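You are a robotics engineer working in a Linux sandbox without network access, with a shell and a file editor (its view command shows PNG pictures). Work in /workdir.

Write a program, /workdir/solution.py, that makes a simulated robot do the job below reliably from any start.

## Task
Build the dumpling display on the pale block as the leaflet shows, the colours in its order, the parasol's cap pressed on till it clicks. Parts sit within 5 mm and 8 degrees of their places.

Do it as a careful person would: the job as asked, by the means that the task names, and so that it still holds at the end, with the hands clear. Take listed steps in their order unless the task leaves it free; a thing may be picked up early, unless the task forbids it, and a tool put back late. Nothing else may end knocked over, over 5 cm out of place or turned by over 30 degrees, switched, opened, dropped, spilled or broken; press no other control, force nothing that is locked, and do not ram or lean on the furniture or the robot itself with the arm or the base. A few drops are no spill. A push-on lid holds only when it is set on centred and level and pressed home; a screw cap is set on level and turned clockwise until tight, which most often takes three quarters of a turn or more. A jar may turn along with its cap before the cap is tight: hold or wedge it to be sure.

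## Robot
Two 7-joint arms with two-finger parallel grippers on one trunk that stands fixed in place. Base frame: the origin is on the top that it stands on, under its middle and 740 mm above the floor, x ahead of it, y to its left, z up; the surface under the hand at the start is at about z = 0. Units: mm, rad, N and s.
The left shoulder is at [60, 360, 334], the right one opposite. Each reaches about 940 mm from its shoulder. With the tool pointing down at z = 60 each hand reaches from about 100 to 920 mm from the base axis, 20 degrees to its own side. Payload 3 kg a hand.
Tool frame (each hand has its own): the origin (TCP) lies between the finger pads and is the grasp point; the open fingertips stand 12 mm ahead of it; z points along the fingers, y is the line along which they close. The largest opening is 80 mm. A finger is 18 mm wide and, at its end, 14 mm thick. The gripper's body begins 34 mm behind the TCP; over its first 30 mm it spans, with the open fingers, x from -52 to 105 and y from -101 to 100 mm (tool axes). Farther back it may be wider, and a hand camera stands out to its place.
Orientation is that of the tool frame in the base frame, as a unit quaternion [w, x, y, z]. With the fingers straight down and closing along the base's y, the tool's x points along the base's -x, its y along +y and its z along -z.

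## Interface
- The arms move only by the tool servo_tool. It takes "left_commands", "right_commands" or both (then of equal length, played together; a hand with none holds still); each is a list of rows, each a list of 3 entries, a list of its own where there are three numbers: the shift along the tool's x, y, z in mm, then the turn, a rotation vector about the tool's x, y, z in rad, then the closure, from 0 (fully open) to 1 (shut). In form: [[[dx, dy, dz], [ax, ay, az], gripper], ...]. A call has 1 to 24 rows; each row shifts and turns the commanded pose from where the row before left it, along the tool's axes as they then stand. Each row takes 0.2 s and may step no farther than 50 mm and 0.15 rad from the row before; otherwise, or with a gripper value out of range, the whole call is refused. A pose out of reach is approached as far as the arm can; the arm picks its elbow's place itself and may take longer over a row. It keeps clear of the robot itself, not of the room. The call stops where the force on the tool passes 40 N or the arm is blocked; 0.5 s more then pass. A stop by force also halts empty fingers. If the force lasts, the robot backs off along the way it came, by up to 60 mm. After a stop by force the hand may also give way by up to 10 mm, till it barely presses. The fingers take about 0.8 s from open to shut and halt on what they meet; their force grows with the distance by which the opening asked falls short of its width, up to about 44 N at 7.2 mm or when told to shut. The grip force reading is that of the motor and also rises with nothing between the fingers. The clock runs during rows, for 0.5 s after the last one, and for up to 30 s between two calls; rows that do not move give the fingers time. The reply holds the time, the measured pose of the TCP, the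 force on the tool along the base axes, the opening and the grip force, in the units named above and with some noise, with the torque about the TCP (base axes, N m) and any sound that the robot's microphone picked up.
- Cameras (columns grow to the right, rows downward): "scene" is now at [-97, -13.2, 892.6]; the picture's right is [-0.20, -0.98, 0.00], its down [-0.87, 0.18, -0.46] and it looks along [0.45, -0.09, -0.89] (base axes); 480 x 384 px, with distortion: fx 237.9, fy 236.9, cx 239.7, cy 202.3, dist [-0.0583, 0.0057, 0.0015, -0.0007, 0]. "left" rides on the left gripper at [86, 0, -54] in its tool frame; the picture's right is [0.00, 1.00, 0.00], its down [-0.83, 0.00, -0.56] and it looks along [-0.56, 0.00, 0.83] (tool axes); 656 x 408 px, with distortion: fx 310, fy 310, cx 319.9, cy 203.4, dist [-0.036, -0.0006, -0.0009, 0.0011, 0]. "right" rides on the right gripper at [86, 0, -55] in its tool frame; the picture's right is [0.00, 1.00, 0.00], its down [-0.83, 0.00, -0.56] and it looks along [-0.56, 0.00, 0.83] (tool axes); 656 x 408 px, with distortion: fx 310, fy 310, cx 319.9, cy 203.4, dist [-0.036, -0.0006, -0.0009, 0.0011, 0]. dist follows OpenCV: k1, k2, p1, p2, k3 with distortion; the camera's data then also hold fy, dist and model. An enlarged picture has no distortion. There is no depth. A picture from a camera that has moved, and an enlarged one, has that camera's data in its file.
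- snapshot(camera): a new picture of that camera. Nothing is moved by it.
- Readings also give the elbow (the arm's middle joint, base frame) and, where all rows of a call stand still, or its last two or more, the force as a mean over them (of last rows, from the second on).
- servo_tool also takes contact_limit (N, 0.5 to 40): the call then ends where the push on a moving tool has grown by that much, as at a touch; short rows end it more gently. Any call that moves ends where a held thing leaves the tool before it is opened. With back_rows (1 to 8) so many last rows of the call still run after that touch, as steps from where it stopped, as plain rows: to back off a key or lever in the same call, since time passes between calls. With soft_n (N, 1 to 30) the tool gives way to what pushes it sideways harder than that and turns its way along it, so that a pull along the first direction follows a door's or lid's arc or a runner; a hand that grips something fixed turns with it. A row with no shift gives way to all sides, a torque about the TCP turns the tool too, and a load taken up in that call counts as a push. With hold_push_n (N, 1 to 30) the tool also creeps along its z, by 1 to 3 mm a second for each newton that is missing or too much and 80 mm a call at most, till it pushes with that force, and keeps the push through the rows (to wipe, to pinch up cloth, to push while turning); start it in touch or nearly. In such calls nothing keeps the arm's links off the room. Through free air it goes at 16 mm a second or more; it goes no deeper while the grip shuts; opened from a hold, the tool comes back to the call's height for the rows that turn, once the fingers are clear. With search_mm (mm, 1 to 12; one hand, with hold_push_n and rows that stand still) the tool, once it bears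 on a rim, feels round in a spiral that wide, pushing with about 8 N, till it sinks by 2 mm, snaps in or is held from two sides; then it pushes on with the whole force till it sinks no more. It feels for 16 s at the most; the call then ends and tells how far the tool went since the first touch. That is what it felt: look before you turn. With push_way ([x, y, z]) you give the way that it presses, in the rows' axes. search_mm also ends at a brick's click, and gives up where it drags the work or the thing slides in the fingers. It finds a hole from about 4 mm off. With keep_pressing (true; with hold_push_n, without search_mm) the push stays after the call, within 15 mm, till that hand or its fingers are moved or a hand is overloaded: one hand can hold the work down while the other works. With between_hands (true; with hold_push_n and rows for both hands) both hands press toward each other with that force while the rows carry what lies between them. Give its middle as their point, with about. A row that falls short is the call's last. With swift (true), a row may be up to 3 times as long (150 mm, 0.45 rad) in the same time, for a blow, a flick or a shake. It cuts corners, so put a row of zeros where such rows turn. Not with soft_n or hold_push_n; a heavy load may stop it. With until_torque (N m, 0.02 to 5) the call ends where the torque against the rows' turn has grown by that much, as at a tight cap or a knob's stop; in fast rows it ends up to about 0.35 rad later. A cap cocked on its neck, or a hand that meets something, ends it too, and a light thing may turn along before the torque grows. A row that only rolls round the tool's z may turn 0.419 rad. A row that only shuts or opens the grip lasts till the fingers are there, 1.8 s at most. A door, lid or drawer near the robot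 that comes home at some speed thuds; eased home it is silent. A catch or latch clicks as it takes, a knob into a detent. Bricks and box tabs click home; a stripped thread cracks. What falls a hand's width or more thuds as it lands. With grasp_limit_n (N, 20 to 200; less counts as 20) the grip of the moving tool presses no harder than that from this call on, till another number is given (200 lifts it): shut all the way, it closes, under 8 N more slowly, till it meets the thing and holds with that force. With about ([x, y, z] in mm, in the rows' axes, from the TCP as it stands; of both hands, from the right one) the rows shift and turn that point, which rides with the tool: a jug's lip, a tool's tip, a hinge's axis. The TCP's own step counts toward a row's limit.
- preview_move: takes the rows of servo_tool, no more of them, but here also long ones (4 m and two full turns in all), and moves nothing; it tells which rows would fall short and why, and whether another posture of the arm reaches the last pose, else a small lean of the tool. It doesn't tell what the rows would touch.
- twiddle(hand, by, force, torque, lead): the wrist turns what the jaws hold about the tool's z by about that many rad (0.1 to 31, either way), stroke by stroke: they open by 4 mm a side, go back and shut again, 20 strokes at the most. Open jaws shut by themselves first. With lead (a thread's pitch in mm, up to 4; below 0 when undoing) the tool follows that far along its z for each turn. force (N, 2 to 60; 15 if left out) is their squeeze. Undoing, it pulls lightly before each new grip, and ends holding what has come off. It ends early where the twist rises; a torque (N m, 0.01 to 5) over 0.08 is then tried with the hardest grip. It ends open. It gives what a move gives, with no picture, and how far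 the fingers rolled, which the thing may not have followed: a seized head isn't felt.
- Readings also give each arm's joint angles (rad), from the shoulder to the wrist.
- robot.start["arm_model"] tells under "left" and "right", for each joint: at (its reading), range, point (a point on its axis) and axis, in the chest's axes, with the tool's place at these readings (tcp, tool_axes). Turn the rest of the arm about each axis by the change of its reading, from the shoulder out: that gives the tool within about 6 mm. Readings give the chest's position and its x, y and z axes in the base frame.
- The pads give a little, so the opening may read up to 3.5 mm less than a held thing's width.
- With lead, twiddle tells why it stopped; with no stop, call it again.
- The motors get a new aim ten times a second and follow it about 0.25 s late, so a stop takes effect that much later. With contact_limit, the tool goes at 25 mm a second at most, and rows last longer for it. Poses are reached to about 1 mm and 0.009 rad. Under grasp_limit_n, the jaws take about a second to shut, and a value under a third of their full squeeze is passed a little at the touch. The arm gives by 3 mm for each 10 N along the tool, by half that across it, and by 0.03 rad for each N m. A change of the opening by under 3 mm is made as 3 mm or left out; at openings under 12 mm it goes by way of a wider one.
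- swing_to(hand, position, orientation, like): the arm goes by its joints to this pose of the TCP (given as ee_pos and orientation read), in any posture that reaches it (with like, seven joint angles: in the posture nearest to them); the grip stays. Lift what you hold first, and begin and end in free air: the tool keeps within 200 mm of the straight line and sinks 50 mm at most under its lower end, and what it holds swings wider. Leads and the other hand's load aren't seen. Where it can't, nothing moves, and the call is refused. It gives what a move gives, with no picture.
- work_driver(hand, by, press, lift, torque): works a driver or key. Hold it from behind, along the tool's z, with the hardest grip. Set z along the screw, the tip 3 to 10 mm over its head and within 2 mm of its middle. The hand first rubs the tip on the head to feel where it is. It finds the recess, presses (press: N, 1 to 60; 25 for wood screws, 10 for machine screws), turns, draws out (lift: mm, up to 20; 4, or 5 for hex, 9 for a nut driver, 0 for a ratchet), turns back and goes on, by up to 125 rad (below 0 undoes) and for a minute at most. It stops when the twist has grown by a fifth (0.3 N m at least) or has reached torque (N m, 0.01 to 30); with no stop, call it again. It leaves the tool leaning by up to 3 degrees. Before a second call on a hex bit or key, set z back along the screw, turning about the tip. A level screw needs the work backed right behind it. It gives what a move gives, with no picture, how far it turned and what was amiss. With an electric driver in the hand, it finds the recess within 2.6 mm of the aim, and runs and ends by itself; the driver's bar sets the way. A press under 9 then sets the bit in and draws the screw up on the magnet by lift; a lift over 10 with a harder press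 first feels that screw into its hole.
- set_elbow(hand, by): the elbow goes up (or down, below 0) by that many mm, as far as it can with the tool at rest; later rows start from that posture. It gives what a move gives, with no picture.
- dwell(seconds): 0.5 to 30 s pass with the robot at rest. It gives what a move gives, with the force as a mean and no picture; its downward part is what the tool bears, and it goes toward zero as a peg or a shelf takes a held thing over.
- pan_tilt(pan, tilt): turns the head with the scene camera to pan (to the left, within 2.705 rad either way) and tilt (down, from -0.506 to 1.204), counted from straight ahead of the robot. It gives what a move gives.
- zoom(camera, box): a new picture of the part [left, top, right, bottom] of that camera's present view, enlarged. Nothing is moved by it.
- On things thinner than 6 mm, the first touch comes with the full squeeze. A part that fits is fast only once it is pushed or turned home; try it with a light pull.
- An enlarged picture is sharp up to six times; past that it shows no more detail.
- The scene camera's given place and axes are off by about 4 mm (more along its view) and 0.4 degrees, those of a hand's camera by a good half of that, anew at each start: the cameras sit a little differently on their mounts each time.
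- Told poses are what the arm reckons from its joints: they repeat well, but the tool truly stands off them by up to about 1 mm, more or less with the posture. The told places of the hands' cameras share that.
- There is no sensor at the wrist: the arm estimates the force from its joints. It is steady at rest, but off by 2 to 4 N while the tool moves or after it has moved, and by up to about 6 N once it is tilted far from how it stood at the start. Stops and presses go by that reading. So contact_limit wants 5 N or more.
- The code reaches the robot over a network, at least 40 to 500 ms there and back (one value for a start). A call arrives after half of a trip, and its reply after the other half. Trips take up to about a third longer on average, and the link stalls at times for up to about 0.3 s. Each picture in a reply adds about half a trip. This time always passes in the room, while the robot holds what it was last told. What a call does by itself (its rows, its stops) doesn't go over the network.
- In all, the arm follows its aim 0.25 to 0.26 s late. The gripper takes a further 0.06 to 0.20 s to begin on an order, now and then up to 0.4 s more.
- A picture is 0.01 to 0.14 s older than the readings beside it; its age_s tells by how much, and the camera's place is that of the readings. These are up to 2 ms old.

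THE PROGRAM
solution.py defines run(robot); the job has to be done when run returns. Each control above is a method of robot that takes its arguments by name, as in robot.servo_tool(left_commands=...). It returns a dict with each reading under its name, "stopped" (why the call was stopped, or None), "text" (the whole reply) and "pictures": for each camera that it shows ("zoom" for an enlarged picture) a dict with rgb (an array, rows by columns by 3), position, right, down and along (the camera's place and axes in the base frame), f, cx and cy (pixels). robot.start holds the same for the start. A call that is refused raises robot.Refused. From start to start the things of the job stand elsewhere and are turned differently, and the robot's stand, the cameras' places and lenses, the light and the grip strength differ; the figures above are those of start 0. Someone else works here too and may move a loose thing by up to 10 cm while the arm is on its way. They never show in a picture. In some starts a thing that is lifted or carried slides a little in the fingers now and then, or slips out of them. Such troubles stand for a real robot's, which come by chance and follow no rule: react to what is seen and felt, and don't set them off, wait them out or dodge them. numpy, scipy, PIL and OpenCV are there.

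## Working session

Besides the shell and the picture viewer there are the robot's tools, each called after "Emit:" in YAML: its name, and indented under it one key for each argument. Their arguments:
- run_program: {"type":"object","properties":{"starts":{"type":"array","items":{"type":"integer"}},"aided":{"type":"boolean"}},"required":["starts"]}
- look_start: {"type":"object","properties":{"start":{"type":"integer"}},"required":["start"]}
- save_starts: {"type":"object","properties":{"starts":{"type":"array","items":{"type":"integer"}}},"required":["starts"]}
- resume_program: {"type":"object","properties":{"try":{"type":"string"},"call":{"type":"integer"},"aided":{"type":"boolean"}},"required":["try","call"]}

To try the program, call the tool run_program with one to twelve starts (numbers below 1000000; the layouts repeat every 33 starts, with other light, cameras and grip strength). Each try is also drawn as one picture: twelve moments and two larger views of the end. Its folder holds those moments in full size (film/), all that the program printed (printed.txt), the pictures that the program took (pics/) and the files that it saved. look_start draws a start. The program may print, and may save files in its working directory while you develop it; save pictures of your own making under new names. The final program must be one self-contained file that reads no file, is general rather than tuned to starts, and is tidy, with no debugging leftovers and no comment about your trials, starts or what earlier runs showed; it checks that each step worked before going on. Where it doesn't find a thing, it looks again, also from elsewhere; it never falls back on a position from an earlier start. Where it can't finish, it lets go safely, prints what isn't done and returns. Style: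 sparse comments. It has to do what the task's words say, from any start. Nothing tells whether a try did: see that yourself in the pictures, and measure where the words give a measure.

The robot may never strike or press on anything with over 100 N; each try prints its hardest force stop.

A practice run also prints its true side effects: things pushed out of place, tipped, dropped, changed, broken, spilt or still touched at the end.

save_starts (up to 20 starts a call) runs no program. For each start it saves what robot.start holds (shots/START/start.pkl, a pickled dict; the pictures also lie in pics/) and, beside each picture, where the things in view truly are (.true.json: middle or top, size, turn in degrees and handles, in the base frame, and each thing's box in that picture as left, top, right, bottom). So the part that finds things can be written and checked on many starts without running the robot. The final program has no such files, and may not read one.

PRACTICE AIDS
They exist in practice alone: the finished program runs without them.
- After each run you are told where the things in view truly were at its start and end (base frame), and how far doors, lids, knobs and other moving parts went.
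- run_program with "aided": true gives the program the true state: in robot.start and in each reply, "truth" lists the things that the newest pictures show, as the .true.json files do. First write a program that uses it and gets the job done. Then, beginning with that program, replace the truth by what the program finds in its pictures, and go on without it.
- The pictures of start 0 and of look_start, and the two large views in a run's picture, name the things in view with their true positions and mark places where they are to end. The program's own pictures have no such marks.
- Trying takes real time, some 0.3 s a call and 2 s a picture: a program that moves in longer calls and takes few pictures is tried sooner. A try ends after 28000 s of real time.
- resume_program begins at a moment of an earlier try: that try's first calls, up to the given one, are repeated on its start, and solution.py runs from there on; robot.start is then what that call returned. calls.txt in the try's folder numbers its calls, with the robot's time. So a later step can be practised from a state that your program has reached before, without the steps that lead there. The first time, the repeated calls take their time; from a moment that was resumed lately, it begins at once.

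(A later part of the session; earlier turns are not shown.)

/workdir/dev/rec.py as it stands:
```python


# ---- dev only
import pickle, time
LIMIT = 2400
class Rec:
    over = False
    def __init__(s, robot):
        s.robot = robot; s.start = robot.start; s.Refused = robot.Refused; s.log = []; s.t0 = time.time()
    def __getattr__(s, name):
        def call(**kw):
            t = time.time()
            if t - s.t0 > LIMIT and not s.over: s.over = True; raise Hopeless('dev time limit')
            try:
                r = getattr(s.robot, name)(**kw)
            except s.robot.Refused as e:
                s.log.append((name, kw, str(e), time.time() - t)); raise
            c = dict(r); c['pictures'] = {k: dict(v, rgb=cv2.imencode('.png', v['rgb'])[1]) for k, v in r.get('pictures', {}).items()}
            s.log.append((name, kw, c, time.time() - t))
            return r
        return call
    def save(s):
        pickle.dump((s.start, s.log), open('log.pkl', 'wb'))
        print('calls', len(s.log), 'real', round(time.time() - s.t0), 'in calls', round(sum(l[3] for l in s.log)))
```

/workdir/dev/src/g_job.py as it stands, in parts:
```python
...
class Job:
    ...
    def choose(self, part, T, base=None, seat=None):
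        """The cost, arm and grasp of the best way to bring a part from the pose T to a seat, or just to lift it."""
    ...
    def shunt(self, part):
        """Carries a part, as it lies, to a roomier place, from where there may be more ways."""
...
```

```bash
cd /workdir; wc -l dev/src/*; cat dev/src/g_job.py
```

```text
  131 dev/src/a_geom.py
  188 dev/src/b_parts.py
  170 dev/src/c_arm.py
  143 dev/src/d_plan.py
  240 dev/src/e_vision.py
  163 dev/src/f_find.py
  796 dev/src/g_job.py
 1831 total
# ---------------------------------------------------------------- the job

TOLERANCE = 5
HOVER = 55
LET_GO = 108
PIVOT = 11
SURE, CLEAR = .42, .62
EASY = 11
LOOKOUTS = [(400, 340, 600, -24), (380, 190, 520, -28), (360, 400, 480, -10)]


def room(back, side, floor=0):
    """The table, the walls ahead and to the right, and the robot's mast and feet."""
    return [box(HERE, 4000, 4000, -100, floor), box(shift(back + 192), 400, 4000, 0, 2000),
            box(shift(0, -side - 192), 4000, 400, 0, 2000), box(shift(-30), 200, 130, 0, 1000),
            *[drum(shift(60, y), radius, 0, top) for y in (360, -360) for radius, top in ((77, 70), (66, 140))]]


def deck_around(T):
    return spot(T) * [1, 1, 0] + rectangle(125, 125, DECK)


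class Thing:
    """Its seat is its pose on its base, or on the table if it has none; without a seat it is held or lost."""

    def __init__(self, name, shape):
        self.name, self.shape = name, shape
        self.base = self.seat = None

    @property
    def pose(self):
        return self.base.pose @ self.seat if self.base else self.seat

    @pose.setter
    def pose(self, T):
        self.seat = inv(self.base.pose) @ T if self.base else T

    def hulls(self):
        return [apply(self.pose, corners) for corners in ([PAGE] if self.shape is LEAFLET else self.shape.corners)]


class Part(Thing):
    """A thing that belongs in the display, at its home: a base and a seat on it."""

    def __init__(self, kind, home, slot=None):
        super().__init__(kind.name, kind.shape)
        self.kind, self.turns, self.home, self.slot = kind, kind.turns, home, slot
        self.base, self.seat = slot or (None, None)
        self.offered = self.done = False
        self.failed = []

    @property
    def place(self):
        """Its pose in a perfect display."""
        base, seat = self.home
        return (base.place if isinstance(base, Part) else base.pose) @ seat

    def socketed(self, T):
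        """Its pose in the block, where it can only lean a little, with its top where the pose T has it."""
        pivot = self.place @ shift(z=PIVOT)
        top = apply(inv(pivot) @ T, Z * self.shape.length)
        if norm(top[:2]) > 9:
            raise Trouble(f"the {self.name} does not stand in its socket")
        return pivot @ pose(rotvec=np.cross(Z, unit(top))) @ shift(z=-PIVOT)


class Job:
    def __init__(self, robot):
        self.robot = robot
        self.arms = [Arm(robot, side) for side in ("left", "right")]
        self.lenses = {arm: View(robot.start["pictures"][arm.side]) for arm in self.arms}
        self.room = room(580, 535, floor=268)  # the least there is, until the walls are seen
        self.walls = self.first_views = None
        self.clicked = False
        self.legs = {}
        self.fixtures = [Thing(name, shape) for name, shape in FIXTURES.items()]
        self.block, self.leaflet, self.tray, self.rack = self.fixtures
        sticks = [Part(STICKS, (self.block, seat), (self.rack, slot)) for seat, slot in zip(STICK_SLOTS, RACK_STICKS)]
        dumplings = [Part(DUMPLINGS[colour], (stick, shift(z=SHOULDER + DUMPLING.length * row)))
                     for row, colours in enumerate(ROWS) for stick, colour in zip(sticks, colours)]
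        sign = Part(SIGNS, (self.block, SIGN_SLOT), (self.rack, RACK_SIGN))
        self.pole = Part(POLES, (self.block, POLE_HOLE), (self.rack, RACK_POLE))
        self.canopy = Part(CANOPIES, (self.pole, shift(z=COLLAR - HUB_FOOT)))
        self.cap = Part(CAPS, (self.pole, shift(z=CAP_SEAT)))
        self.parts = [*sticks, *dumplings, sign, self.pole, self.canopy, self.cap]

    # ---- what stands where

    def things(self):
        return [thing for thing in self.fixtures + self.parts
                if thing.seat is not None and (thing.base is None or thing.base.seat is not None)]

    def riders(self, base):
        return [part for part in self.parts if part.base is base]

    def solids(self, but=()):
        return self.room + [(thing.pose @ T, half) for thing in self.things() if thing not in but
                            for T, half in thing.shape.solids]

    def other(self, arm):
        return self.arms[1 - self.arms.index(arm)]

    def ground(self, step):
        """Places where a loose part may rest: on the table, or on the tray, the block or the rack."""
        places = table_grid(step).reshape(-1, 3)
        for thing, height in (self.tray, TRAY_FLOOR), (self.block, DECK), (self.rack, DECK):
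            places[covers(thing.shape, thing.pose, places), 2] = height
        return places[(places[:, 0] < self.walls[0]) & (places[:, 1] > -self.walls[1])
                      & ~covers(LEAFLET, self.leaflet.pose, places, 10)]

    # ---- looking

    def look(self, arm, points=None, margin=0):
        """A picture from a hand camera, enlarged so as to just hold the points."""
        if points is None:
            return View(self.robot.snapshot(camera=arm.side)["pictures"][arm.side], arm)
        lens = self.lenses[arm]
        lens.told = arm.pose @ CAMERA
        lens.place(arm.mount)
        pixels = np.clip(lens.project(points), 0, lens.size)
        half = lens.size * np.clip(((np.ptp(pixels, axis=0) + 36 + 2 * margin) / lens.size).max(), 1 / 6, 1) / 2
        middle = np.clip((pixels.min(0) + pixels.max(0)) / 2, half, lens.size - half)
        frame = np.r_[middle - half, middle + half].round().astype(int).tolist()
        return View(self.robot.zoom(camera=arm.side, box=frame)["pictures"]["zoom"], arm)

    def screens(self, view, things):
        """Hulls of the parts that may stand between the camera and these things."""
        def distance(thing):
            return norm(np.vstack(thing.hulls()) - view.eye, axis=1).min()

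        arm, reach = view.arm, min(map(distance, things))
        held = [apply(view.tool @ arm.in_hand, hull) for hull in arm.held.shape.corners] if arm.held else []
        return held + [hull for part in self.things() if part in self.parts and part not in things
                       and (things[0] in self.fixtures or distance(part) < reach) and part is not things[0].base
                       for hull in part.hulls()]

    def fit(self, view, thing, about=None, slack=1):
        """Where a view shows a thing that should be near its pose, and how surely: just SURE if it is out of sight."""
        T, figure, things, floor = thing.pose, thing.shape, [thing], -np.inf
        if thing in self.fixtures:
            frame, spread = pose(about), (3, 3, .2, 0, 0, .012)
        elif thing.base in self.fixtures:
            things += self.riders(thing)
            figure = group(*[(member.shape, inv(T) @ member.pose) for member in things])
            frame, spread, floor = T @ shift(z=PIVOT), (1.2, 1.2, .3, .02, .02, .02), DECK
        elif thing.base:
            frame, spread = T, (2, 2, 1.5, .02, .02, 0)
        else:
            turn = 0 if T[2, 2] > .95 and figure is not SIGN else min(.15, 4 / figure.length)
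            tilt = turn / 2 if figure is DUMPLING else 0
            frame, spread = pose(apply(T, Z * figure.length / 2)), (4, 4, .3, tilt, tilt, turn)
        spread = np.multiply(spread, (slack, slack, 1, 1, 1, 1))
        behind = self.screens(view, things)
        top_shows = thing.base is not self.block or in_sight(view, figure, T, behind, T[2, 3] + thing.shape.length - 30, 8)
        if not (top_shows and in_sight(view, figure, T, behind, floor)):
            return T, SURE
        return locate({view: behind}, figure, T, spread, frame, floor)

    def refit(self, view, thing, about):
        """Measures a thing anew, after what it stands on."""
        if thing.base:
            with contextlib.suppress(Trouble):
                self.refit(view, thing.base, about)
        T, support = self.fit(view, thing, about)
        if support < SURE:
            raise Trouble(f"the {thing.name} is not where it was")
        thing.pose = thing.socketed(T) if thing.base is self.block else T

    def turn_about(self, view, part):
        """Takes a part to lie end for end if that fits the view better, and tells whether it does."""
        before, support = part.pose, self.fit(view, part)[1]
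        part.pose = before @ part.shape.reversal
        if self.fit(view, part)[1] > max(support, SURE) + .04:
            return True
        part.pose = before
        return False

    def refit_held(self, arm):
        """Measures how the part lies in the fingers. If it seems to have slid, a look from higher up has to agree."""
        shape, sights = arm.held.shape, {}
        frame = pose(rotvec=Y * np.arctan2(*arm.in_hand[[0, 2], 2]))
        wide = 5, .8, 7, .15 if shape is DUMPLING else .008, .14, .4 if shape is STICK else .02
        for rise in 0, 25:
            if rise:
                arm.slide(shift(z=rise) @ arm.pose)
            view = self.look(arm, apply(arm.pose @ arm.in_hand, np.vstack(shape.corners)), margin=12).from_tool()
            if not in_sight(view, shape, arm.in_hand):
                return
            sights[view] = ()
            snug, slid = (locate(sights, shape, arm.in_hand, spread, frame)
                          for spread in ((1.2, .7, 1, .006, .012, .015), wide))
            T, support = slid if slid[1] > snug[1] + .03 else snug
            if support < SURE:
                tipped = [locate(sights, shape, spin(Y, turn) @ arm.in_hand, wide, frame) for turn in (-32, -18, 18, 32)]
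                T, support = max([(T, support), *[(T, share - .1) for T, share in tipped]], key=lambda fit: fit[1])
            if near(T, arm.in_hand, 2.5, 2.5):
                break
        if support > SURE:
            arm.in_hand = T

    def overview(self, lookout):
        for arm in self.arms:
            arm.open(0)
            self.park(arm, lookout)
        views = [View(self.robot.snapshot(camera="scene")["pictures"]["scene"]), *map(self.look, self.arms)]
        for view in views[1:]:
            if view.arm.table_tint is None:
                view.arm.table_tint = table_tint(view)
        return views

    def follow_block(self, views, found):
        """Parts on the block can mislead the search, so what was found has to beat the pose that the block had."""
        before, fits = self.block.pose, []
        for T in before, found:
            self.block.pose = T
            fits += [self.fit(view, self.block, spot(T), slack=2) for view in views]
        T = max(fits, key=lambda fit: fit[1])[0]
        return before if near(T, before, 8, 2) else T

    def find_fixtures(self, views):
        for k, thing in enumerate(self.fixtures):
            riders = [(part.shape, part.seat) for part in self.riders(thing) if thing is self.rack]
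            others = [(other.shape, other.pose) for other in self.fixtures[:k] if other.seat is not None]
            T = find_fixture(views, thing.name, group((thing.shape, HERE), *riders), others)
            if T is not None:
                thing.pose = self.follow_block(views[1:], T) if thing is self.block and thing.seat is not None else T
        if any(thing.seat is None for thing in self.fixtures):
            return False
        if not self.walls:
            behind, foot = self.leaflet.hulls(), self.leaflet.pose[0, 3]
            back = find_wall(views[1:], X, foot + np.arange(80, 260, 4), np.arange(-520, 520, 10), behind)
            side = find_wall(views[1:], -Y, np.arange(480, 800, 4), np.arange(150, 600, 10), behind)
            self.walls, self.room = (back, side), room(back, side)
        return True

    def find_seated(self, part):
        """Looks for a part in its slot of the rack and, if it has been brought there, at its home."""
        best, place = CLEAR if part.slot else SURE + .05, (None, None)
        for part.base, part.seat in filter(None, (part.slot, part.offered and part.home)):
            if part.base.seat is not None:
                views = [self.look(arm, np.vstack(part.hulls())) for arm in self.arms  # end on, it is like an empty slot
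                         if not (part.slot and angle(spot(arm.pose @ CAMERA) - spot(part.pose), Z) < 9)]
                fits = [(*self.fit(view, part, slack=1 if part.slot else 2), view) for view in views]
                T, support, view = max(fits, key=lambda fit: fit[1])
                doubt = min(fit[1] for fit in fits)
                if support > best and doubt > .33 and (part.kind is STICKS or has_tint(view, part.kind, T)):
                    best, place = support, (part.base, part.seat)
        part.base, part.seat = place

    def inspect(self, overviews, part, poses):
        """Takes a close look at a spot; gives how well the best pose fits, or 0 if the tint is wrong, and that pose."""
        view = self.look(overviews[0].arm, np.vstack([apply(T, np.vstack(part.shape.corners)) for T, _ in poses]))
        fits = []
        for part.seat, odd in poses:
            T, support = self.fit(view, part, slack=.6)
            fits.append((support - .16 * odd, support, T))
            if part.shape is DUMPLING and not odd and (support > .77 or not part.failed):
                break
        part.seat = None
        _, support, T = max(fits, key=lambda fit: fit[0])
        return support * has_tint(view, part.kind, T), T

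    def inspect_long(self, overviews, part, poses):
        """The same from both hands, for a long part, which may lie either way round or lean on something."""
        shape, middle = part.shape, Z * part.shape.length / 2
        part.seat = poses[0][0]
        region = [apply(part.seat, middle) * [1, 1, 0] + ring(shape.length / 2 + 15, z) for z in (0, 60)]
        views = [self.look(overview.arm, np.vstack(region)) for overview in overviews]
        for view, overview in zip(views, overviews):  # from afar the two cameras agree only by way of the block
            block = spot(self.block.pose)
            view.eye = view.eye + block - spot(self.fit(overview, self.block, block, slack=2)[0])
        sights = {view: self.screens(view, [part]) for view in views}
        part.seat, fits = None, []
        guesses = [T for up in range(3) for T in [T for T, _ in poses if abs(T[2, up]) > .9][:3]]
        for T, end in itertools.product(guesses, (HERE, shape.reversal)):
            centre = apply(T, middle)
            ray = unit(views[0].eye - centre)
            across = unit(np.cross(ray, T[:3, 2]))
            along_ray = pose(centre, Rotation.from_matrix(np.c_[np.cross(across, ray), across, ray]).as_rotvec())
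            level = pose(centre, Z * np.arctan2(T[1, 2], T[0, 2]))
            for frame, spread, doubt in ((level, (11, 5, 1.5, 0, 0, .1), 0),
                                         (along_ray, (11, 3, 16, .3 if shape is SIGN else .04, .25, .07), .07)):
                fitted, support = locate(sights, shape, T @ end, spread, frame)
                lowest = apply(fitted, np.vstack(shape.corners))[:, 2].min()
< truncated lines 294-499 >
...  if hanging > max(stayed + .1, SURE) or stayed < SURE and arm.load > load + 3.5:
            arm.slide(gripped, step=4, contact_limit=15)
            self.release(arm, *part.slot, HOVER)
            raise Awkward(f"the {part.name} was wedged in the rack")
        arm.slide(shift(z=HOVER) @ upright)

    def lift(self, arm):
        """Lifts a loose part, slantwise if something stands close beside it."""
        rises = np.array([6, 14, 28, HOVER])
        drifts = np.vstack([np.zeros(3), ring(.4, 0, 8)])[:, None] * rises[:, None]
        paths = pose(drifts.reshape(-1, 3)).reshape(9, 4, 4, 4) @ [arm.grasp.withdrawn(arm.pose, rise) for rise in rises]
        room = np.minimum(clearance(carry(paths, arm.hand()), self.solids()), 9).sum(1)
        arm.slide(*paths[room.argmax() if room.max() > room[0] + 6 else 0])

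    def take(self, arm, part, grasp):
        base = part.base
        T = self.grip(arm, part, grasp)
        if base is self.rack:
            self.draw_out(arm, T)
        elif base:
            arm.slide(pose(T[:3, 2] * HOVER) @ arm.pose, contact_limit=9)
        else:
            self.lift(arm)
        self.check_hold(arm)

    def aim(self, arm, base, seat):
        """Hovers over a seat and measures; gives the tool's pose for letting go and the way up from there."""
        part = arm.held
        for _ in range(3):
            routes = self.giving(part, base, seat, inv(arm.in_hand))
            self.check_hold(arm)
            best = self.go(arm, routes, arm.grasp.opening)
            self.check_hold(arm)
            T, depth = self.entry(part, base, seat)
            self.refit_held(arm)
            if base:
                arm.read(self.robot.dwell(seconds=.5))  # the arm creeps a little after a move
                view = self.look(arm, np.vstack([deck_around(T), *(base.hulls() if base in self.parts else ())]))
                self.refit(view, base, spot(T))
            T, depth = self.entry(part, base, seat)
            goal = T @ part.turns[best] @ inv(arm.in_hand)
            if near(goal, routes[best, 0], 8, 5):
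                break
        return goal, T[:3, 2] if base else Z, depth

    def give(self, arm, base, seat):
        part = arm.held
        for attempt in range(7):
            goal, up, depth = self.aim(arm, base, seat)
            turn = 2.4 * attempt
            goal = shift(*np.array([np.cos(turn), np.sin(turn)]) * .3 * max(0, attempt - 1)) @ goal
            arm.settle(pose(up * (depth + 6)) @ goal, spot(arm.in_hand), .8 if part.shape is DUMPLING else .3)
            self.check_hold(arm)
            part.offered |= base is part.home[0]
            seated = not (part.shape is DUMPLING and base)
            arm.slide(pose(up * -3 * seated) @ goal, step=3 if seated else 5, contact_limit=8)
            self.check_hold(arm)
            short = (spot(arm.pose) - spot(goal)) @ up
            if not base or short < max(depth / 3, 4):
                break
            arm.slide(pose(up * (max(depth, short) + 26)) @ goal)
            if short > depth + 10:
                raise Trouble(f"something is in the way of the {part.name}")
        else:
            raise Trouble(f"the {part.name} does not go in")
        self.release(arm, base, seat, max(depth + 26, HOVER))

    def press_cap(self, arm):
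        for force in 20, 32:
            if not arm.heard_click:
                arm.slide(pose(self.pole.pose[:3, 2] * -16) @ arm.pose, step=1.5, contact_limit=force)
        self.clicked = arm.heard_click

    def tops_off(self, part, base):
        return base in self.parts and part is [rider for rider in self.parts if rider.home[0] is base][-1]

    def straighten(self, arm, base, trim):
        """Sticks and pole can lean in the block; the last part on them serves to stand them up.

        A loaded stick doesn't balance, so it is rocked over to rest just past upright on a wall of its slot.
        """
        home = spot(arm.held.place)
        across = base.place[:3, 1] * np.sign((spot(arm.pose @ arm.in_hand) - home) @ base.place[:3, 1])
        upright = base.place @ inv(base.pose) @ arm.pose
        for offset in (3.5, -2.1) if base.kind is STICKS else (0,):
            miss = (home + across * offset + trim - spot(upright @ arm.in_hand)) * [1, 1, 0]
            arm.slide(pose(miss) @ upright, step=2, contact_limit=8)
        base.base, base.seat = base.home

    def release(self, arm, base, seat, rise, trim=0):
        part = arm.held
        if part is self.cap and base and not self.clicked:
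            self.press_cap(arm)
        if self.tops_off(part, base):
            self.straighten(arm, base, trim)
        arm.let_go()
        part.base, part.seat = base, seat
        arm.slide(pose((base.pose[:3, 2] if base else Z) * rise) @ arm.pose)

    def confirm(self, arm, part):
        """Checks that a part sits where it was put; gives its level offset from its place in the display."""
        around = deck_around(part.pose) if part.base else spot(part.pose) + ring(20, 0)
        view = self.look(arm, np.vstack([*part.hulls(), around]))
        if part.base:
            with contextlib.suppress(Trouble):
                self.refit(view, part.base, spot(part.pose))
        T, support = self.fit(view, part)
        astray = norm(spot(T) - spot(part.pose)) > 5 or angle(T[:3, 2], part.pose[:3, 2]) > 6
        if support < SURE or part.base and astray:
            raise Trouble(f"the {part.name} is not seen in its place")
        if part.base in (self.block, None):
            part.pose = part.socketed(T) if part.base else T
        middle = Z * part.shape.length / 2
        return (apply(T, middle) - apply(part.place, middle)) * [1, 1, 0]

    def finish(self, arm, part, grasp):
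        """Confirms a part, and takes hold of it again while its stack leans or the cap has not clicked."""
        base, seat, trim = part.base, part.seat, np.zeros(3)
        for allowed in 2.9, 3.1, 3.3, 3.5, 3.8, TOLERANCE:
            viewer = arm
            if part is self.cap and base:  # from the side, the pole's lean doesn't show well
                self.park(arm)
                viewer = min(self.arms, key=lambda arm: norm(spot(arm.pose) - spot(part.pose)))
            offset = self.confirm(viewer, part) * self.tops_off(part, base)
            loose = part is self.cap and base and not self.clicked
            if norm(offset) < allowed and not loose:
                return
            if allowed < TOLERANCE:
                trim -= offset / 5
                self.grip(arm, part, grasp)
                self.release(arm, base, seat, HOVER, trim)
        raise Trouble("the cap did not click" if loose else f"the {base.name} does not stay upright")

    def move(self, part, base, seat):
        _, arm, grasp = self.choose(part, part.pose, base, seat)
        self.legs.clear()
        origin = part.base, part.seat
        try:
            if not arm:
                raise Trouble(f"there is no way to bring the {part.name} to its place")
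            self.park(self.other(arm))
            if base and part.base is base:
                self.approach(arm, part, grasp)
            else:
                self.take(arm, part, grasp)
                self.give(arm, base, seat)
            self.finish(arm, part, grasp)
        except Trouble as trouble:
            part.failed.append((arm, grasp))
            if arm and arm.held:
                self.put_back(arm, *origin)
            if not isinstance(trouble, Awkward):
                part.base = part.seat = None
            raise

    def put_back(self, arm, base, seat):
        with contextlib.suppress(Trouble):
            self.give(arm, base, seat)
        for _ in range(3):
            with contextlib.suppress(Trouble):
                self.set_down(arm)
        if arm.held:
            raise Hopeless(f"the {arm.held.name} can't be put down")

    def free_places(self, count):
        """Places on the bare table, the roomiest first."""
        places = self.ground(40)
        places = places[(places[:, 0] > 180) & (np.abs(places[:, 1]) < 480) & (places[:, 2] == 0)]
        space = sum(clearance(np.c_[places + Z * 20, np.full(len(places), radius)][:, None], self.solids()[1:])
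                    for radius in (30, 60, 90))
        merits = space - norm(places - [350, 0, 0], axis=1) / 20
        return places[peaks(merits - merits.min(), places, 90, count)]

    def set_down(self, arm):
        if not arm.held:
            return
        level = pose(-apply(arm.pose, spot(arm.in_hand))) @ arm.pose
        lowest = min(apply(level @ arm.in_hand, np.vstack(arm.held.shape.corners))[:, 2].min(),
                     carry(level, hand_spheres(arm.width))[:, 2].min() - 10)
        goals = (pose(self.free_places(8) - Z * lowest)[:, None] @ turns(30) @ level).reshape(-1, 4, 4)
        best = self.go(arm, pose(np.outer([0, 1], Z * 26)) @ goals[:, None], arm.grasp.opening)
        self.give(arm, None, goals[best] @ arm.in_hand)

    @contextlib.contextmanager
    def supposing(self, parts):
        """For planning: as if these parts were at home."""
        before = [(part.base, part.seat) for part in parts]
        for part in parts:
            part.base, part.seat = part.home
        yield
        for part, place in zip(parts, before):
            part.base, part.seat = place

    def onward(self, part, T):
        """The cost of bringing a loose part home from the pose T, and the seat to head for: home, or else its slot."""
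        seats = [part.home, part.slot] if part.slot else [part.home]
        return min(((self.choose(part, T, *seat)[0] + 3 * k, seat) for k, seat in enumerate(seats)), key=lambda way: way[0])

    def restage(self, part):
        """Lays a part elsewhere if that is easier than bringing it home from where it lies, when its turn comes."""
        earlier = [other for other in self.parts[:self.parts.index(part)] if not other.done]
        easy = 2 * EASY if part.slot else EASY
        with self.supposing(earlier):
            direct = self.onward(part, part.pose)[0]
            if direct < easy + 3:
                return
            later = self.choose(part, part.pose)[0]
        now = self.choose(part, part.pose)[0]
        if now >= direct - 5 or earlier and now >= later - 3:
            return
        rests = part.kind.rests
        for place in self.free_places(5):
            stages = [pose(place) @ rest for rest in rests[::1 + len(rests) // 13]]
            with self.supposing(earlier):
                costs = [self.onward(part, stage)[0] for stage in stages]
            handy = [stages[i] for i in np.argsort(costs)[:6] if costs[i] < easy]
            efforts = [self.choose(part, part.pose, None, stage)[0] for stage in handy]
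            if handy and min(efforts) < min(now + easy + 2, direct - 3):
                return self.move(part, None, handy[np.argmin(efforts)])
        if np.isinf(direct) and not earlier:
            self.shunt(part)
            if part is self.cap:  # it may have fallen under the canopy
                self.shunt(self.canopy)

    def shunt(self, part):
        """Carries a part, as it lies, to a roomier place, from where there may be more ways."""
        corners = np.vstack(part.hulls())
        foot = np.r_[corners[:, :2].mean(0), corners[:, 2].min()]
        for place, turn in itertools.product(self.free_places(8), turns(90)):
            stage = pose(place) @ turn @ pose(-foot) @ part.pose
            if norm(place - foot) > 60 and np.isfinite(self.choose(part, part.pose, None, stage)[0]):
                part.done = False
                self.move(part, None, stage)
                raise Awkward(f"the {part.name} had to be moved aside")

    def look_ahead(self):
        """Moves canopy and cap while there is still room to get at them."""
        for part in self.canopy, self.cap:
            if part.base is None and part.seat is not None:
                try:
                    self.restage(part)
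                except Trouble as trouble:
                    print(f"{part.name}: {trouble}")

    def swap_for_easier(self, part):
        """Of parts that are alike, a loose one that is hard to get at waits till its neighbours are gone."""
        twins = [twin for twin in self.parts if twin.kind is part.kind and not twin.done and twin.seat is not None]
        goal, hard = ((), np.inf) if part.slot else (part.home, EASY)
        if len(twins) > 1 and self.choose(part, part.pose, *goal)[0] >= hard:
            twin = min(twins, key=lambda twin: self.choose(twin, twin.pose, *part.home)[0])
            for name in "base", "seat", "slot", "failed":
                vars(part)[name], vars(twin)[name] = vars(twin)[name], vars(part)[name]

    def install(self, part):
        for _ in range(8):
            try:
                if part.seat is None:
                    self.survey([part])
                if part.seat is None:
                    raise Hopeless(f"the {part.name} is not to be found")
                if part.base is None:
                    self.swap_for_easier(part)
                if part.base is None:
                    self.restage(part)
                    if part.slot and self.onward(part, part.pose)[1] is part.slot:
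                        self.move(part, *part.slot)
                if part is self.cap and not self.canopy.done:
                    self.install(self.canopy)
                self.move(part, *part.home)
                part.done = True
                return
            except Trouble as trouble:
                print(f"{part.name}: {trouble}")
        raise Hopeless(f"the {part.name} could not be put in its place")

    def review(self):
        """Looks at each finished stack from both sides, and stands it up again if it has been knocked aslant."""
        for part in self.parts:
            if part.done and self.tops_off(part, part.base):
                with contextlib.suppress(Trouble):
                    for arm in self.arms:
                        self.park(arm)
                    aslant = min(norm(self.confirm(arm, part)) for arm in self.arms) > TOLERANCE - 1
                    if aslant and np.isfinite(self.choose(part, part.pose, *part.home)[0]):
                        part.done = False
                        self.install(part)

    def leave(self):
        for arm in self.arms:
            with contextlib.suppress(Trouble, self.robot.Refused):
                self.set_down(arm)
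                self.park(arm)


def run(robot):
    job = Job(robot)
    try:
        job.get_bearings()
        for _, parts in itertools.groupby(job.parts, lambda part: part.shape):
            job.look_ahead()
            for part in parts:
                job.install(part)
                if part.failed or part is job.cap:
                    job.review()
    except (Trouble, Hopeless, robot.Refused) as trouble:
        print(f"Stopped: {trouble}. Not done:", ", ".join(part.name for part in job.parts if not part.done))
    job.leave()
```

```bash
cd /workdir; cat /tmp/mc3.py; cat dev/build.sh; cat dev/sum.sh; cat dev/ed.py
```

```text
import sys; sys.path.insert(0,'/workdir')
from dev.mc import *
def fake_move(j,p,base,seat):
    c,a,g=j.choose(p,p.pose,base,seat)
    j.out+=f" {p.name}>{base.name if base else 'table'}:{c:.0f}"
    if not a: raise Hopeless('x')
    p.base,p.seat=base,seat; j.legs.clear()
Job.move=fake_move
import io,contextlib
for n in map(int,sys.argv[1:]):
  rng=np.random.default_rng(n)
  for _ in range(6):
    j=layout(n); upto(j,19); p=j.cap; T=sample(j,19,rng)
    if _%2:
        for k in range(99):
            T=sample(j,19,rng)
            if norm((spot(T)-spot(p.place))[:2])<110: break
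    p.base,p.seat=None,T
    t0=time.time(); j.out=f'{n} {(spot(T)-spot(p.place))[:2].round().astype(int)} {T[2,3]:.0f}'; ok=1
    try:
        with contextlib.redirect_stdout(io.StringIO()): j.install(p)
    except Hopeless: ok=0
    print('OK' if ok else 'NO',j.out,f'{time.time()-t0:.0f}s',flush=True)
#!/bin/bash
# build.sh [final | FOLDER CALL]
cd /workdir
if [ "$1" = final ]; then python3 -c "
import glob
open('solution.py','w').write('\n\n'.join(open(f).read().strip('\n')+'\n' for f in sorted(glob.glob('dev/src/[a-z]_*.py'))))"; exit; fi
cat dev/src/[a-z]_*.py dev/rec.py dev/tail.py > solution.py
if [ "$1" = survey ]; then sed -i "s/^SURVEY = False/SURVEY = True/" solution.py; elif [ -n "$1" ]; then sed -i "s/^RESUME = None/RESUME = ('$1', $2)/" solution.py; fi
python3 -m py_compile solution.py
#!/bin/bash
# sum.sh RUN [START...] : one line per run with the notable events
for d in /workdir/runs/$1_start${2:-*}; do echo; echo "== ${d##*_}"; sed 's/np.float64//g; s/np.int64//g; s/array//g; s/  */ /g; s/ dumpling//g; s/\[ /[/g' $d/trace.txt | awk '
/INSTALL/{printf " |%s:%s",$4,$1; n=$4; next}
/ take /{printf " %s",toupper(substr($5,1,1)); next}
/SURVEY/{printf " SURVEY"; next}
/beside/{if(n>=12&&n<=15||n>=18) printf " b%s",$4; next}
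/held d/{s=$0; gsub(/[][]/," ",s); split(s,a," "); if(a[5]^2+a[6]^2+a[7]^2>9||a[8]^2+a[9]^2+a[10]^2>9) printf " SLID@%s(%s,%s,%s;%s,%s,%s)",$1,a[5],a[6],a[7],a[8],a[9],a[10]; next}
/STOP/{s=$0; sub(/.*off/,"",s); gsub(/[][]/," ",s); split(s,a," "); if(a[3]>6&&n<19||$4=="None") printf " S%s",a[3]; next}
/refused/{printf " ref"; next}
/!!/{sub(/ [0-9]+s !!/,""); printf " [%s]",$0}'; done; echo
A,B,C,D,E_,F,G=[f'/workdir/dev/src/{n}.py' for n in 'a_geom b_parts c_arm d_plan e_vision f_find g_job'.split()]
def sub(f,a,b,new):
    s=open(f).read(); i=s.index(a); j=s.index(b,i) if b else len(s); open(f,'w').write(s[:i]+new+s[j:])
def rep(f,a,new):
    s=open(f).read(); assert a in s,(f,a); open(f,'w').write(s.replace(a,new))
```

```bash
cd /workdir; sed -n 255,470p dev/src/g_job.py
```

```text
            T, support = self.fit(view, part, slack=.6)
            fits.append((support - .16 * odd, support, T))
            if part.shape is DUMPLING and not odd and (support > .77 or not part.failed):
                break
        part.seat = None
        _, support, T = max(fits, key=lambda fit: fit[0])
        return support * has_tint(view, part.kind, T), T

    def inspect_long(self, overviews, part, poses):
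        """The same from both hands, for a long part, which may lie either way round or lean on something."""
        shape, middle = part.shape, Z * part.shape.length / 2
        part.seat = poses[0][0]
        region = [apply(part.seat, middle) * [1, 1, 0] + ring(shape.length / 2 + 15, z) for z in (0, 60)]
        views = [self.look(overview.arm, np.vstack(region)) for overview in overviews]
        for view, overview in zip(views, overviews):  # from afar the two cameras agree only by way of the block
            block = spot(self.block.pose)
            view.eye = view.eye + block - spot(self.fit(overview, self.block, block, slack=2)[0])
        sights = {view: self.screens(view, [part]) for view in views}
        part.seat, fits = None, []
        guesses = [T for up in range(3) for T in [T for T, _ in poses if abs(T[2, up]) > .9][:3]]
        for T, end in itertools.product(guesses, (HERE, shape.reversal)):
            centre = apply(T, middle)
            ray = unit(views[0].eye - centre)
            across = unit(np.cross(ray, T[:3, 2]))
            along_ray = pose(centre, Rotation.from_matrix(np.c_[np.cross(across, ray), across, ray]).as_rotvec())
            level = pose(centre, Z * np.arctan2(T[1, 2], T[0, 2]))
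            for frame, spread, doubt in ((level, (11, 5, 1.5, 0, 0, .1), 0),
                                         (along_ray, (11, 3, 16, .3 if shape is SIGN else .04, .25, .07), .07)):
                fitted, support = locate(sights, shape, T @ end, spread, frame)
                lowest = apply(fitted, np.vstack(shape.corners))[:, 2].min()
                afloat = lowest - DECK * (lowest > DECK / 2)
                fits.append((support - doubt - max(0, abs(afloat) - 5) / 25, shift(z=-afloat) @ fitted))
        support, T = max(fits, key=lambda fit: fit[0])
        return support * any(has_tint(view, part.kind, T) for view in views), T

    def likely_spots(self, views, part):
        """Where parts like this one may lie, the likeliest first: poses to try, and the views with the best one first."""
        kind, ground, spots = part.kind, self.ground(2.5), []
        behind = [hull for thing in self.things() if thing.base or thing is self.leaflet for hull in thing.hulls()]
        way = np.linspace(spot(self.rack.pose), spot(part.place), 9)
        for view, other in views, views[::-1]:
            likely = scan(view, kind, changed(view, self.first_views[view.arm], ground) if part.slot else ground, behind)
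            if kind is STICKS:  # in a wide view, a stick on the pale block is washed out
                close = self.look(view.arm, np.vstack(self.block.hulls()))
                likely += scan(close, kind, ground[covers(BLOCK, self.block.pose, ground, -8)], behind, close=True)[:1]
            for merit, poses in likely:
                astray = cdist(way, apply(poses[0][0], [Z * kind.shape.length / 2])).min() if part.slot else 0
                spots.append((merit / (1 + (astray / 200) ** 2), poses, (view, other)))
        return [likely[1:] for likely in sorted(spots, key=lambda likely: -likely[0])]

    def find_loose(self, views, parts):
        """Scans the table for parts of one kind, and takes a close look at each likely spot."""
        kind, found = parts[0].kind, []
        inspect, enough = (self.inspect_long, CLEAR) if parts[0].slot else (self.inspect, SURE + .02)
        middle = Z * kind.shape.length / 2
        taken = [apply(part.pose, Z * part.shape.length / 2) for part in self.things() if part in self.parts]
        for poses, overviews in self.likely_spots(views, parts[0])[:len(parts) + 6]:
            if sum(support > CLEAR for support, _ in found) == len(parts):
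                break
            if all(norm(place - apply(poses[0][0], middle)) > 18 for place in taken):
                support, T = inspect(overviews, parts[0], poses)
                if support > enough:
                    found.append((support, T))
                    if support > CLEAR or len(parts) > 1:
                        taken.append(apply(T, middle))
        for part, (_, T) in zip(parts, sorted(found, key=lambda fit: -fit[0])):
            part.seat = T
            if kind is SIGNS:  # it is alike on both faces
                part.turns = turns(180)

    def survey(self, needed):
        """Finds the fixtures and all loose parts anew, from other lookouts too while a needed part is missing."""
        for part in self.parts:
            if part.base is None:
                part.seat = None
        repeats = max(len(part.failed[1:]) for part in needed)
        for lookout in np.roll(LOOKOUTS, -repeats, 0):
            views = self.overview(lookout)
            self.first_views = self.first_views or dict(zip(self.arms, views[1:]))
            self.find_fixtures(views)
            for part in needed:
                if part.seat is None:
                    self.find_seated(part)
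            missing = [part for part in self.parts if part.seat is None]
            for kind in dict.fromkeys(part.kind for part in missing):
                self.find_loose(views[1:], [part for part in missing if part.kind is kind])
            if all(part.seat is not None for part in needed):
                break

    def get_bearings(self):
        for arm in self.arms:
            arm.slide(shift(z=400 - arm.pose[2, 3]) @ arm.pose)
        if not any(self.find_fixtures(self.overview(lookout)) for lookout in LOOKOUTS):
            raise Trouble("block, leaflet, tray and rack are not all in sight")
        views = []
        for arm, side in zip(self.arms, (-1, 1)):
            self.park(self.other(arm))
            arm.open(80)
            for sector in 110, 25, -60:
                goals = np.array([[pose(apply(self.block.pose, (x, 0, DECK))) @ spin(Y, tilt)
                                   @ tool_pose(Z * 125, side * (sector + turn))]
                                  for x in (-60, 0, 60) for turn in (0, -18, 18) for tilt in (0, 12, 24)])
                with contextlib.suppress(Trouble):
                    self.go(arm, goals, 80)
                    views.append(self.look(arm))
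        self.block.pose = calibrate(views, self.block.pose)
        self.survey([part for part in self.parts if not part.slot])

    # ---- moving

    def go(self, arm, routes, opening, mates=()):
        """Takes the hand to the outer end of the best of these routes, and tells which that is."""
        solids, other = self.solids(), self.other(arm)
        rough = tightness(routes, opening, solids, self.solids(mates))
        cost, postures = rate(arm, routes, rough, solids, other.outline(other.q))
        for best in np.argsort(cost)[:min(5, np.isfinite(cost).sum())]:
            way = find_way(arm, postures[best], arm.hand(), solids, other.outline(other.q))
            if way and all(map(arm.swing, way[:-1])) and arm.swing(way[-1], routes[best, -1]):
                return best
        raise Awkward(f"no room for the {arm.side} hand")

    def park(self, arm, lookout=LOOKOUTS[0]):
        x, y, z, lean = lookout
        goal = tool_pose((x, y * np.sign(arm.shoulder[1]), z), 0, lean)
        if not near(arm.pose, goal, 6, 3):
            self.go(arm, goal[None, None], arm.width)
        if arm.parked is None:
            arm.parked = arm.outline(arm.q)

    def taking(self, part, T, grasp):
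        """Routes to a part at the pose T, one for each of its turns."""
        goals = T @ part.turns @ grasp.tool
        return np.stack([grasp.withdrawn(goals, distance) for distance in (0, HOVER / 2, HOVER)], 1)

    def entry(self, part, base, seat):
        """Where the part is let go, and how far above that it is clear of its base."""
        T = base.pose @ seat if base else seat
        if part.shape is DUMPLING and base:
            T = base.pose @ shift(z=max(seat[2, 3] + 1, LET_GO))
        return T, base.shape.length - (inv(base.pose) @ T)[2, 3] if base else 0

    def giving(self, part, base, seat, tool):
        """Routes to a seat, one for each turn of the part."""
        T, depth = self.entry(part, base, seat)
        goals = T @ part.turns @ tool
        routes = pose(np.outer([0, .5, 1], Z * (depth + 26))) @ goals[:, None]
        if part is self.canopy and base:  # it hovers aside, or it would hide the pole
            across = goals[:, :3, 0]
            aside = pose(unit(across * [1, 1, 0]) * -np.interp(across[:, 2:], (-.7, -.5, 0, .7), (15, 33, 56, 79)))
            routes = np.concatenate([routes, aside[:, None] @ routes[:, -1:]], 1)
        return routes

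    def leg(self, part, grasp, routes, solids):
        """How crowded the hand is along these routes at best, and a function for the further cost with an arm."""
        key = grasp, routes.tobytes(), np.round([T for T, _ in solids], 1).tobytes()
        if key not in self.legs:
            rough = tightness(routes, grasp.opening, solids, self.solids([part]))
            self.legs[key] = rough.min(), functools.cache(
                lambda arm: rate(arm, routes, rough - rough.min(), solids, self.other(arm).parked)[0].min())
        return self.legs[key]

    def choose(self, part, T, base=None, seat=None):
        """The cost, arm and grasp of the best way to bring a part from the pose T to a seat, or just to lift it."""
        best = np.inf, None, None
        solids = self.solids([part])
        own = [(T @ piece, half) for piece, half in part.shape.solids]
        arms = sorted(self.arms, key=lambda arm: norm(spot(T) - arm.shoulder))
        options = [(grasp.bias + 3 * k + sum(1.5 + 5 * (g is grasp) for a, g in part.failed if a is arm), arm, grasp)
                   for k, arm in enumerate(arms) for grasp in part.kind.grasps if not (base and grasp.makeshift)]
        for cost, arm, grasp in sorted(options, key=lambda option: option[0]):
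            if cost > best[0] - 2:
                break
            legs = [self.leg(part, grasp, self.taking(part, T, grasp), solids + own)]
            if seat is not None and cost + legs[0][0] < best[0]:
                legs.append(self.leg(part, grasp, self.giving(part, base, seat, grasp.tool), solids))
            cost += sum(crowded for crowded, _ in legs)
            for _, strain in legs:
                cost += strain(arm) if cost < best[0] - 1 else np.inf
            if cost < best[0]:
                best = cost, arm, grasp
        return best

    # ---- handling parts

    def check_hold(self, arm):
        if arm.width < arm.grasp.width / 2:
            part, arm.held = arm.held, None
            raise Trouble(f"the {part.name} slipped out")

    def approach(self, arm, part, grasp):
        """Hovers over a part and measures; gives its pose, turned as it is to be gripped."""
        arm.open(grasp.opening)
        for _ in range(3):
            planned = part.pose
            turn = part.turns[self.go(arm, self.taking(part, planned, grasp), grasp.opening, [part])]
            around = deck_around(planned) if part.base else apply(planned, Z * 10) + ring(22, 0)
            view = self.look(arm, np.vstack([*part.hulls(), around]))
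            if part is self.cap and not part.base and self.turn_about(view, part):
                raise Awkward("the cap points the other way")
            self.refit(view, part, spot(planned))
            if part.shape is DUMPLING and strangeness(view, part.kind, part.pose) > .9:
                raise Trouble(f"this is no {part.name}")
            if near(planned @ turn @ grasp.tool, part.pose @ turn @ grasp.tool, 7, 8):
                break
        return part.pose @ turn

    def grip(self, arm, part, grasp):
        T = self.approach(arm, part, grasp)
        goal = shift(z=-grasp.sink) @ T @ grasp.tool
        marks = HOVER - 12, *((5, 4, 3, 2, 1.3, .6) if grasp.sink else (4, 2)), 0
        touched = arm.slide(*[grasp.withdrawn(goal, left) for left in marks], step=7, contact_limit=9)
        short = norm(spot(arm.pose) - spot(goal)) > 3.5
        if not short:
            arm.open(0)
        if not -3 < arm.width - grasp.width < 1.5 + grasp.slack:
            arm.open(grasp.opening)
```

```bash
cd /workdir; python3 - <<'EOF'
from dev.ed import *
rep(G,'''        now = self.choose(part, part.pose)[0]
        if now >= direct - 5''','''        now = self.choose(part, part.pose)[0]
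        if part is self.cap and np.isinf(now) and not earlier:  # it may have fallen under the canopy
            self.shunt(self.canopy)
        if now >= direct - 5''')
rep(G,'''            self.shunt(part)
            if part is self.cap:  # it may have fallen under the canopy
                self.shunt(self.canopy)
''','''            self.shunt(part)
''')
EOF
dev/build.sh; (python3 - 0 7 < /tmp/mc3.py > /tmp/o1.txt &  python3 - 14 23 < /tmp/mc3.py > /tmp/o2.txt; wait); cat /tmp/o1.txt /tmp/o2.txt; sed -n 470,500p dev/src/g_job.py
```

```text
NO 0 [38 10] 8 canopy>table:3 canopy>pole:3 cap>pole:inf 10s
OK 0 [-19 -12] 40 canopy>table:3 cap>table:47 canopy>pole:3 cap>pole:5 11s
NO 0 [  6 -32] 8 canopy>table:3 canopy>pole:3 cap>pole:inf 4s
OK 0 [100 -24] 8 cap>table:25 cap>pole:5 6s
NO 0 [-9  4] 40 canopy>table:3 canopy>pole:3 cap>pole:inf 8s
OK 0 [77 -3] 8 canopy>table:3 cap>table:23 canopy>pole:3 cap>pole:5 13s
OK 7 [ -5 -56] 8 cap>table:24 cap>pole:4 9s
OK 7 [  2 -51] 8 cap>pole:17 2s
OK 7 [   3 -140] 40 cap>table:8 cap>pole:5 10s
OK 7 [-32 -60] 8 cap>table:26 cap>pole:7 12s
OK 7 [-13 -72] 8 cap>pole:21 2s
OK 7 [-41 -75] 8 cap>table:21 cap>pole:5 6s
OK 14 [-39 -73] 40 cap>table:16 cap>pole:5 9s
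OK 14 [ 63 -17] 8 canopy>table:3 cap>table:23 canopy>pole:3 cap>pole:9 17s
NO 14 [-22  85] 40 canopy>table:3 canopy>pole:3 cap>pole:inf 6s
NO 14 [  9 -45] 8 canopy>table:3 canopy>pole:3 cap>pole:inf 8s
OK 14 [ 48 -46] 8 cap>table:27 cap>pole:4 9s
OK 14 [68 73] 8 cap>pole:15 2s
OK 23 [-39 -11] 40 canopy>table:3 cap>table:6 canopy>pole:3 cap>pole:6 18s
OK 23 [-70 -48] 8 cap>table:20 cap>pole:4 11s
OK 23 [-114  -80] 8 cap>table:16 cap>pole:4 9s
OK 23 [-49 -14] 40 canopy>table:3 cap>table:16 canopy>pole:3 cap>pole:6 10s
OK 23 [-52 -67] 8 cap>table:12 cap>pole:4 5s
OK 23 [-99   7] 8 cap>table:23 cap>pole:7 6s
            arm.open(grasp.opening)
            arm.slide(grasp.withdrawn(goal, HOVER))
            part.offered = False
            raise (Awkward if short and not touched else Trouble)(f"the fingers did not get the {part.name}")
        centred = shift(y=-spot(inv(arm.pose) @ T @ grasp.tool)[1])
        arm.held, arm.grasp, arm.in_hand = part, grasp, centred @ inv(arm.pose) @ T
        part.base = part.seat = None
        arm.heard_click = False
        return T

    def draw_out(self, arm, T):
        """Stands the part upright, so that it can't wedge in its slot, and sees that the rack stays behind."""
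        part, gripped, load = arm.held, arm.pose, arm.load
        pivot = pose(apply(T, Z * PIVOT))
        upright = pivot @ pose(rotvec=np.cross(T[:3, 2], Z)) @ inv(pivot) @ T @ inv(arm.in_hand)
        arm.slide(*[shift(z=rise) @ upright for rise in (0, 0, 3, 8, 16, 28)])
        view, raised = self.look(arm, deck_around(T), margin=40), arm.pose @ inv(gripped)
        stayed = self.fit(view, self.rack, spot(T))[1]
        hanging = locate({view: self.screens(view, [self.rack])}, RACK, raised @ self.rack.pose,
                         (2, 2, 2, .07, .07, .07), raised @ pivot)[1]
        if hanging > max(stayed + .1, SURE) or stayed < SURE and arm.load > load + 3.5:
            arm.slide(gripped, step=4, contact_limit=15)
            self.release(arm, *part.slot, HOVER)
            raise Awkward(f"the {part.name} was wedged in the rack")
        arm.slide(shift(z=HOVER) @ upright)

    def lift(self, arm):
        """Lifts a loose part, slantwise if something stands close beside it."""
        rises = np.array([6, 14, 28, HOVER])
        drifts = np.vstack([np.zeros(3), ring(.4, 0, 8)])[:, None] * rises[:, None]
        paths = pose(drifts.reshape(-1, 3)).reshape(9, 4, 4, 4) @ [arm.grasp.withdrawn(arm.pose, rise) for rise in rises]
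```

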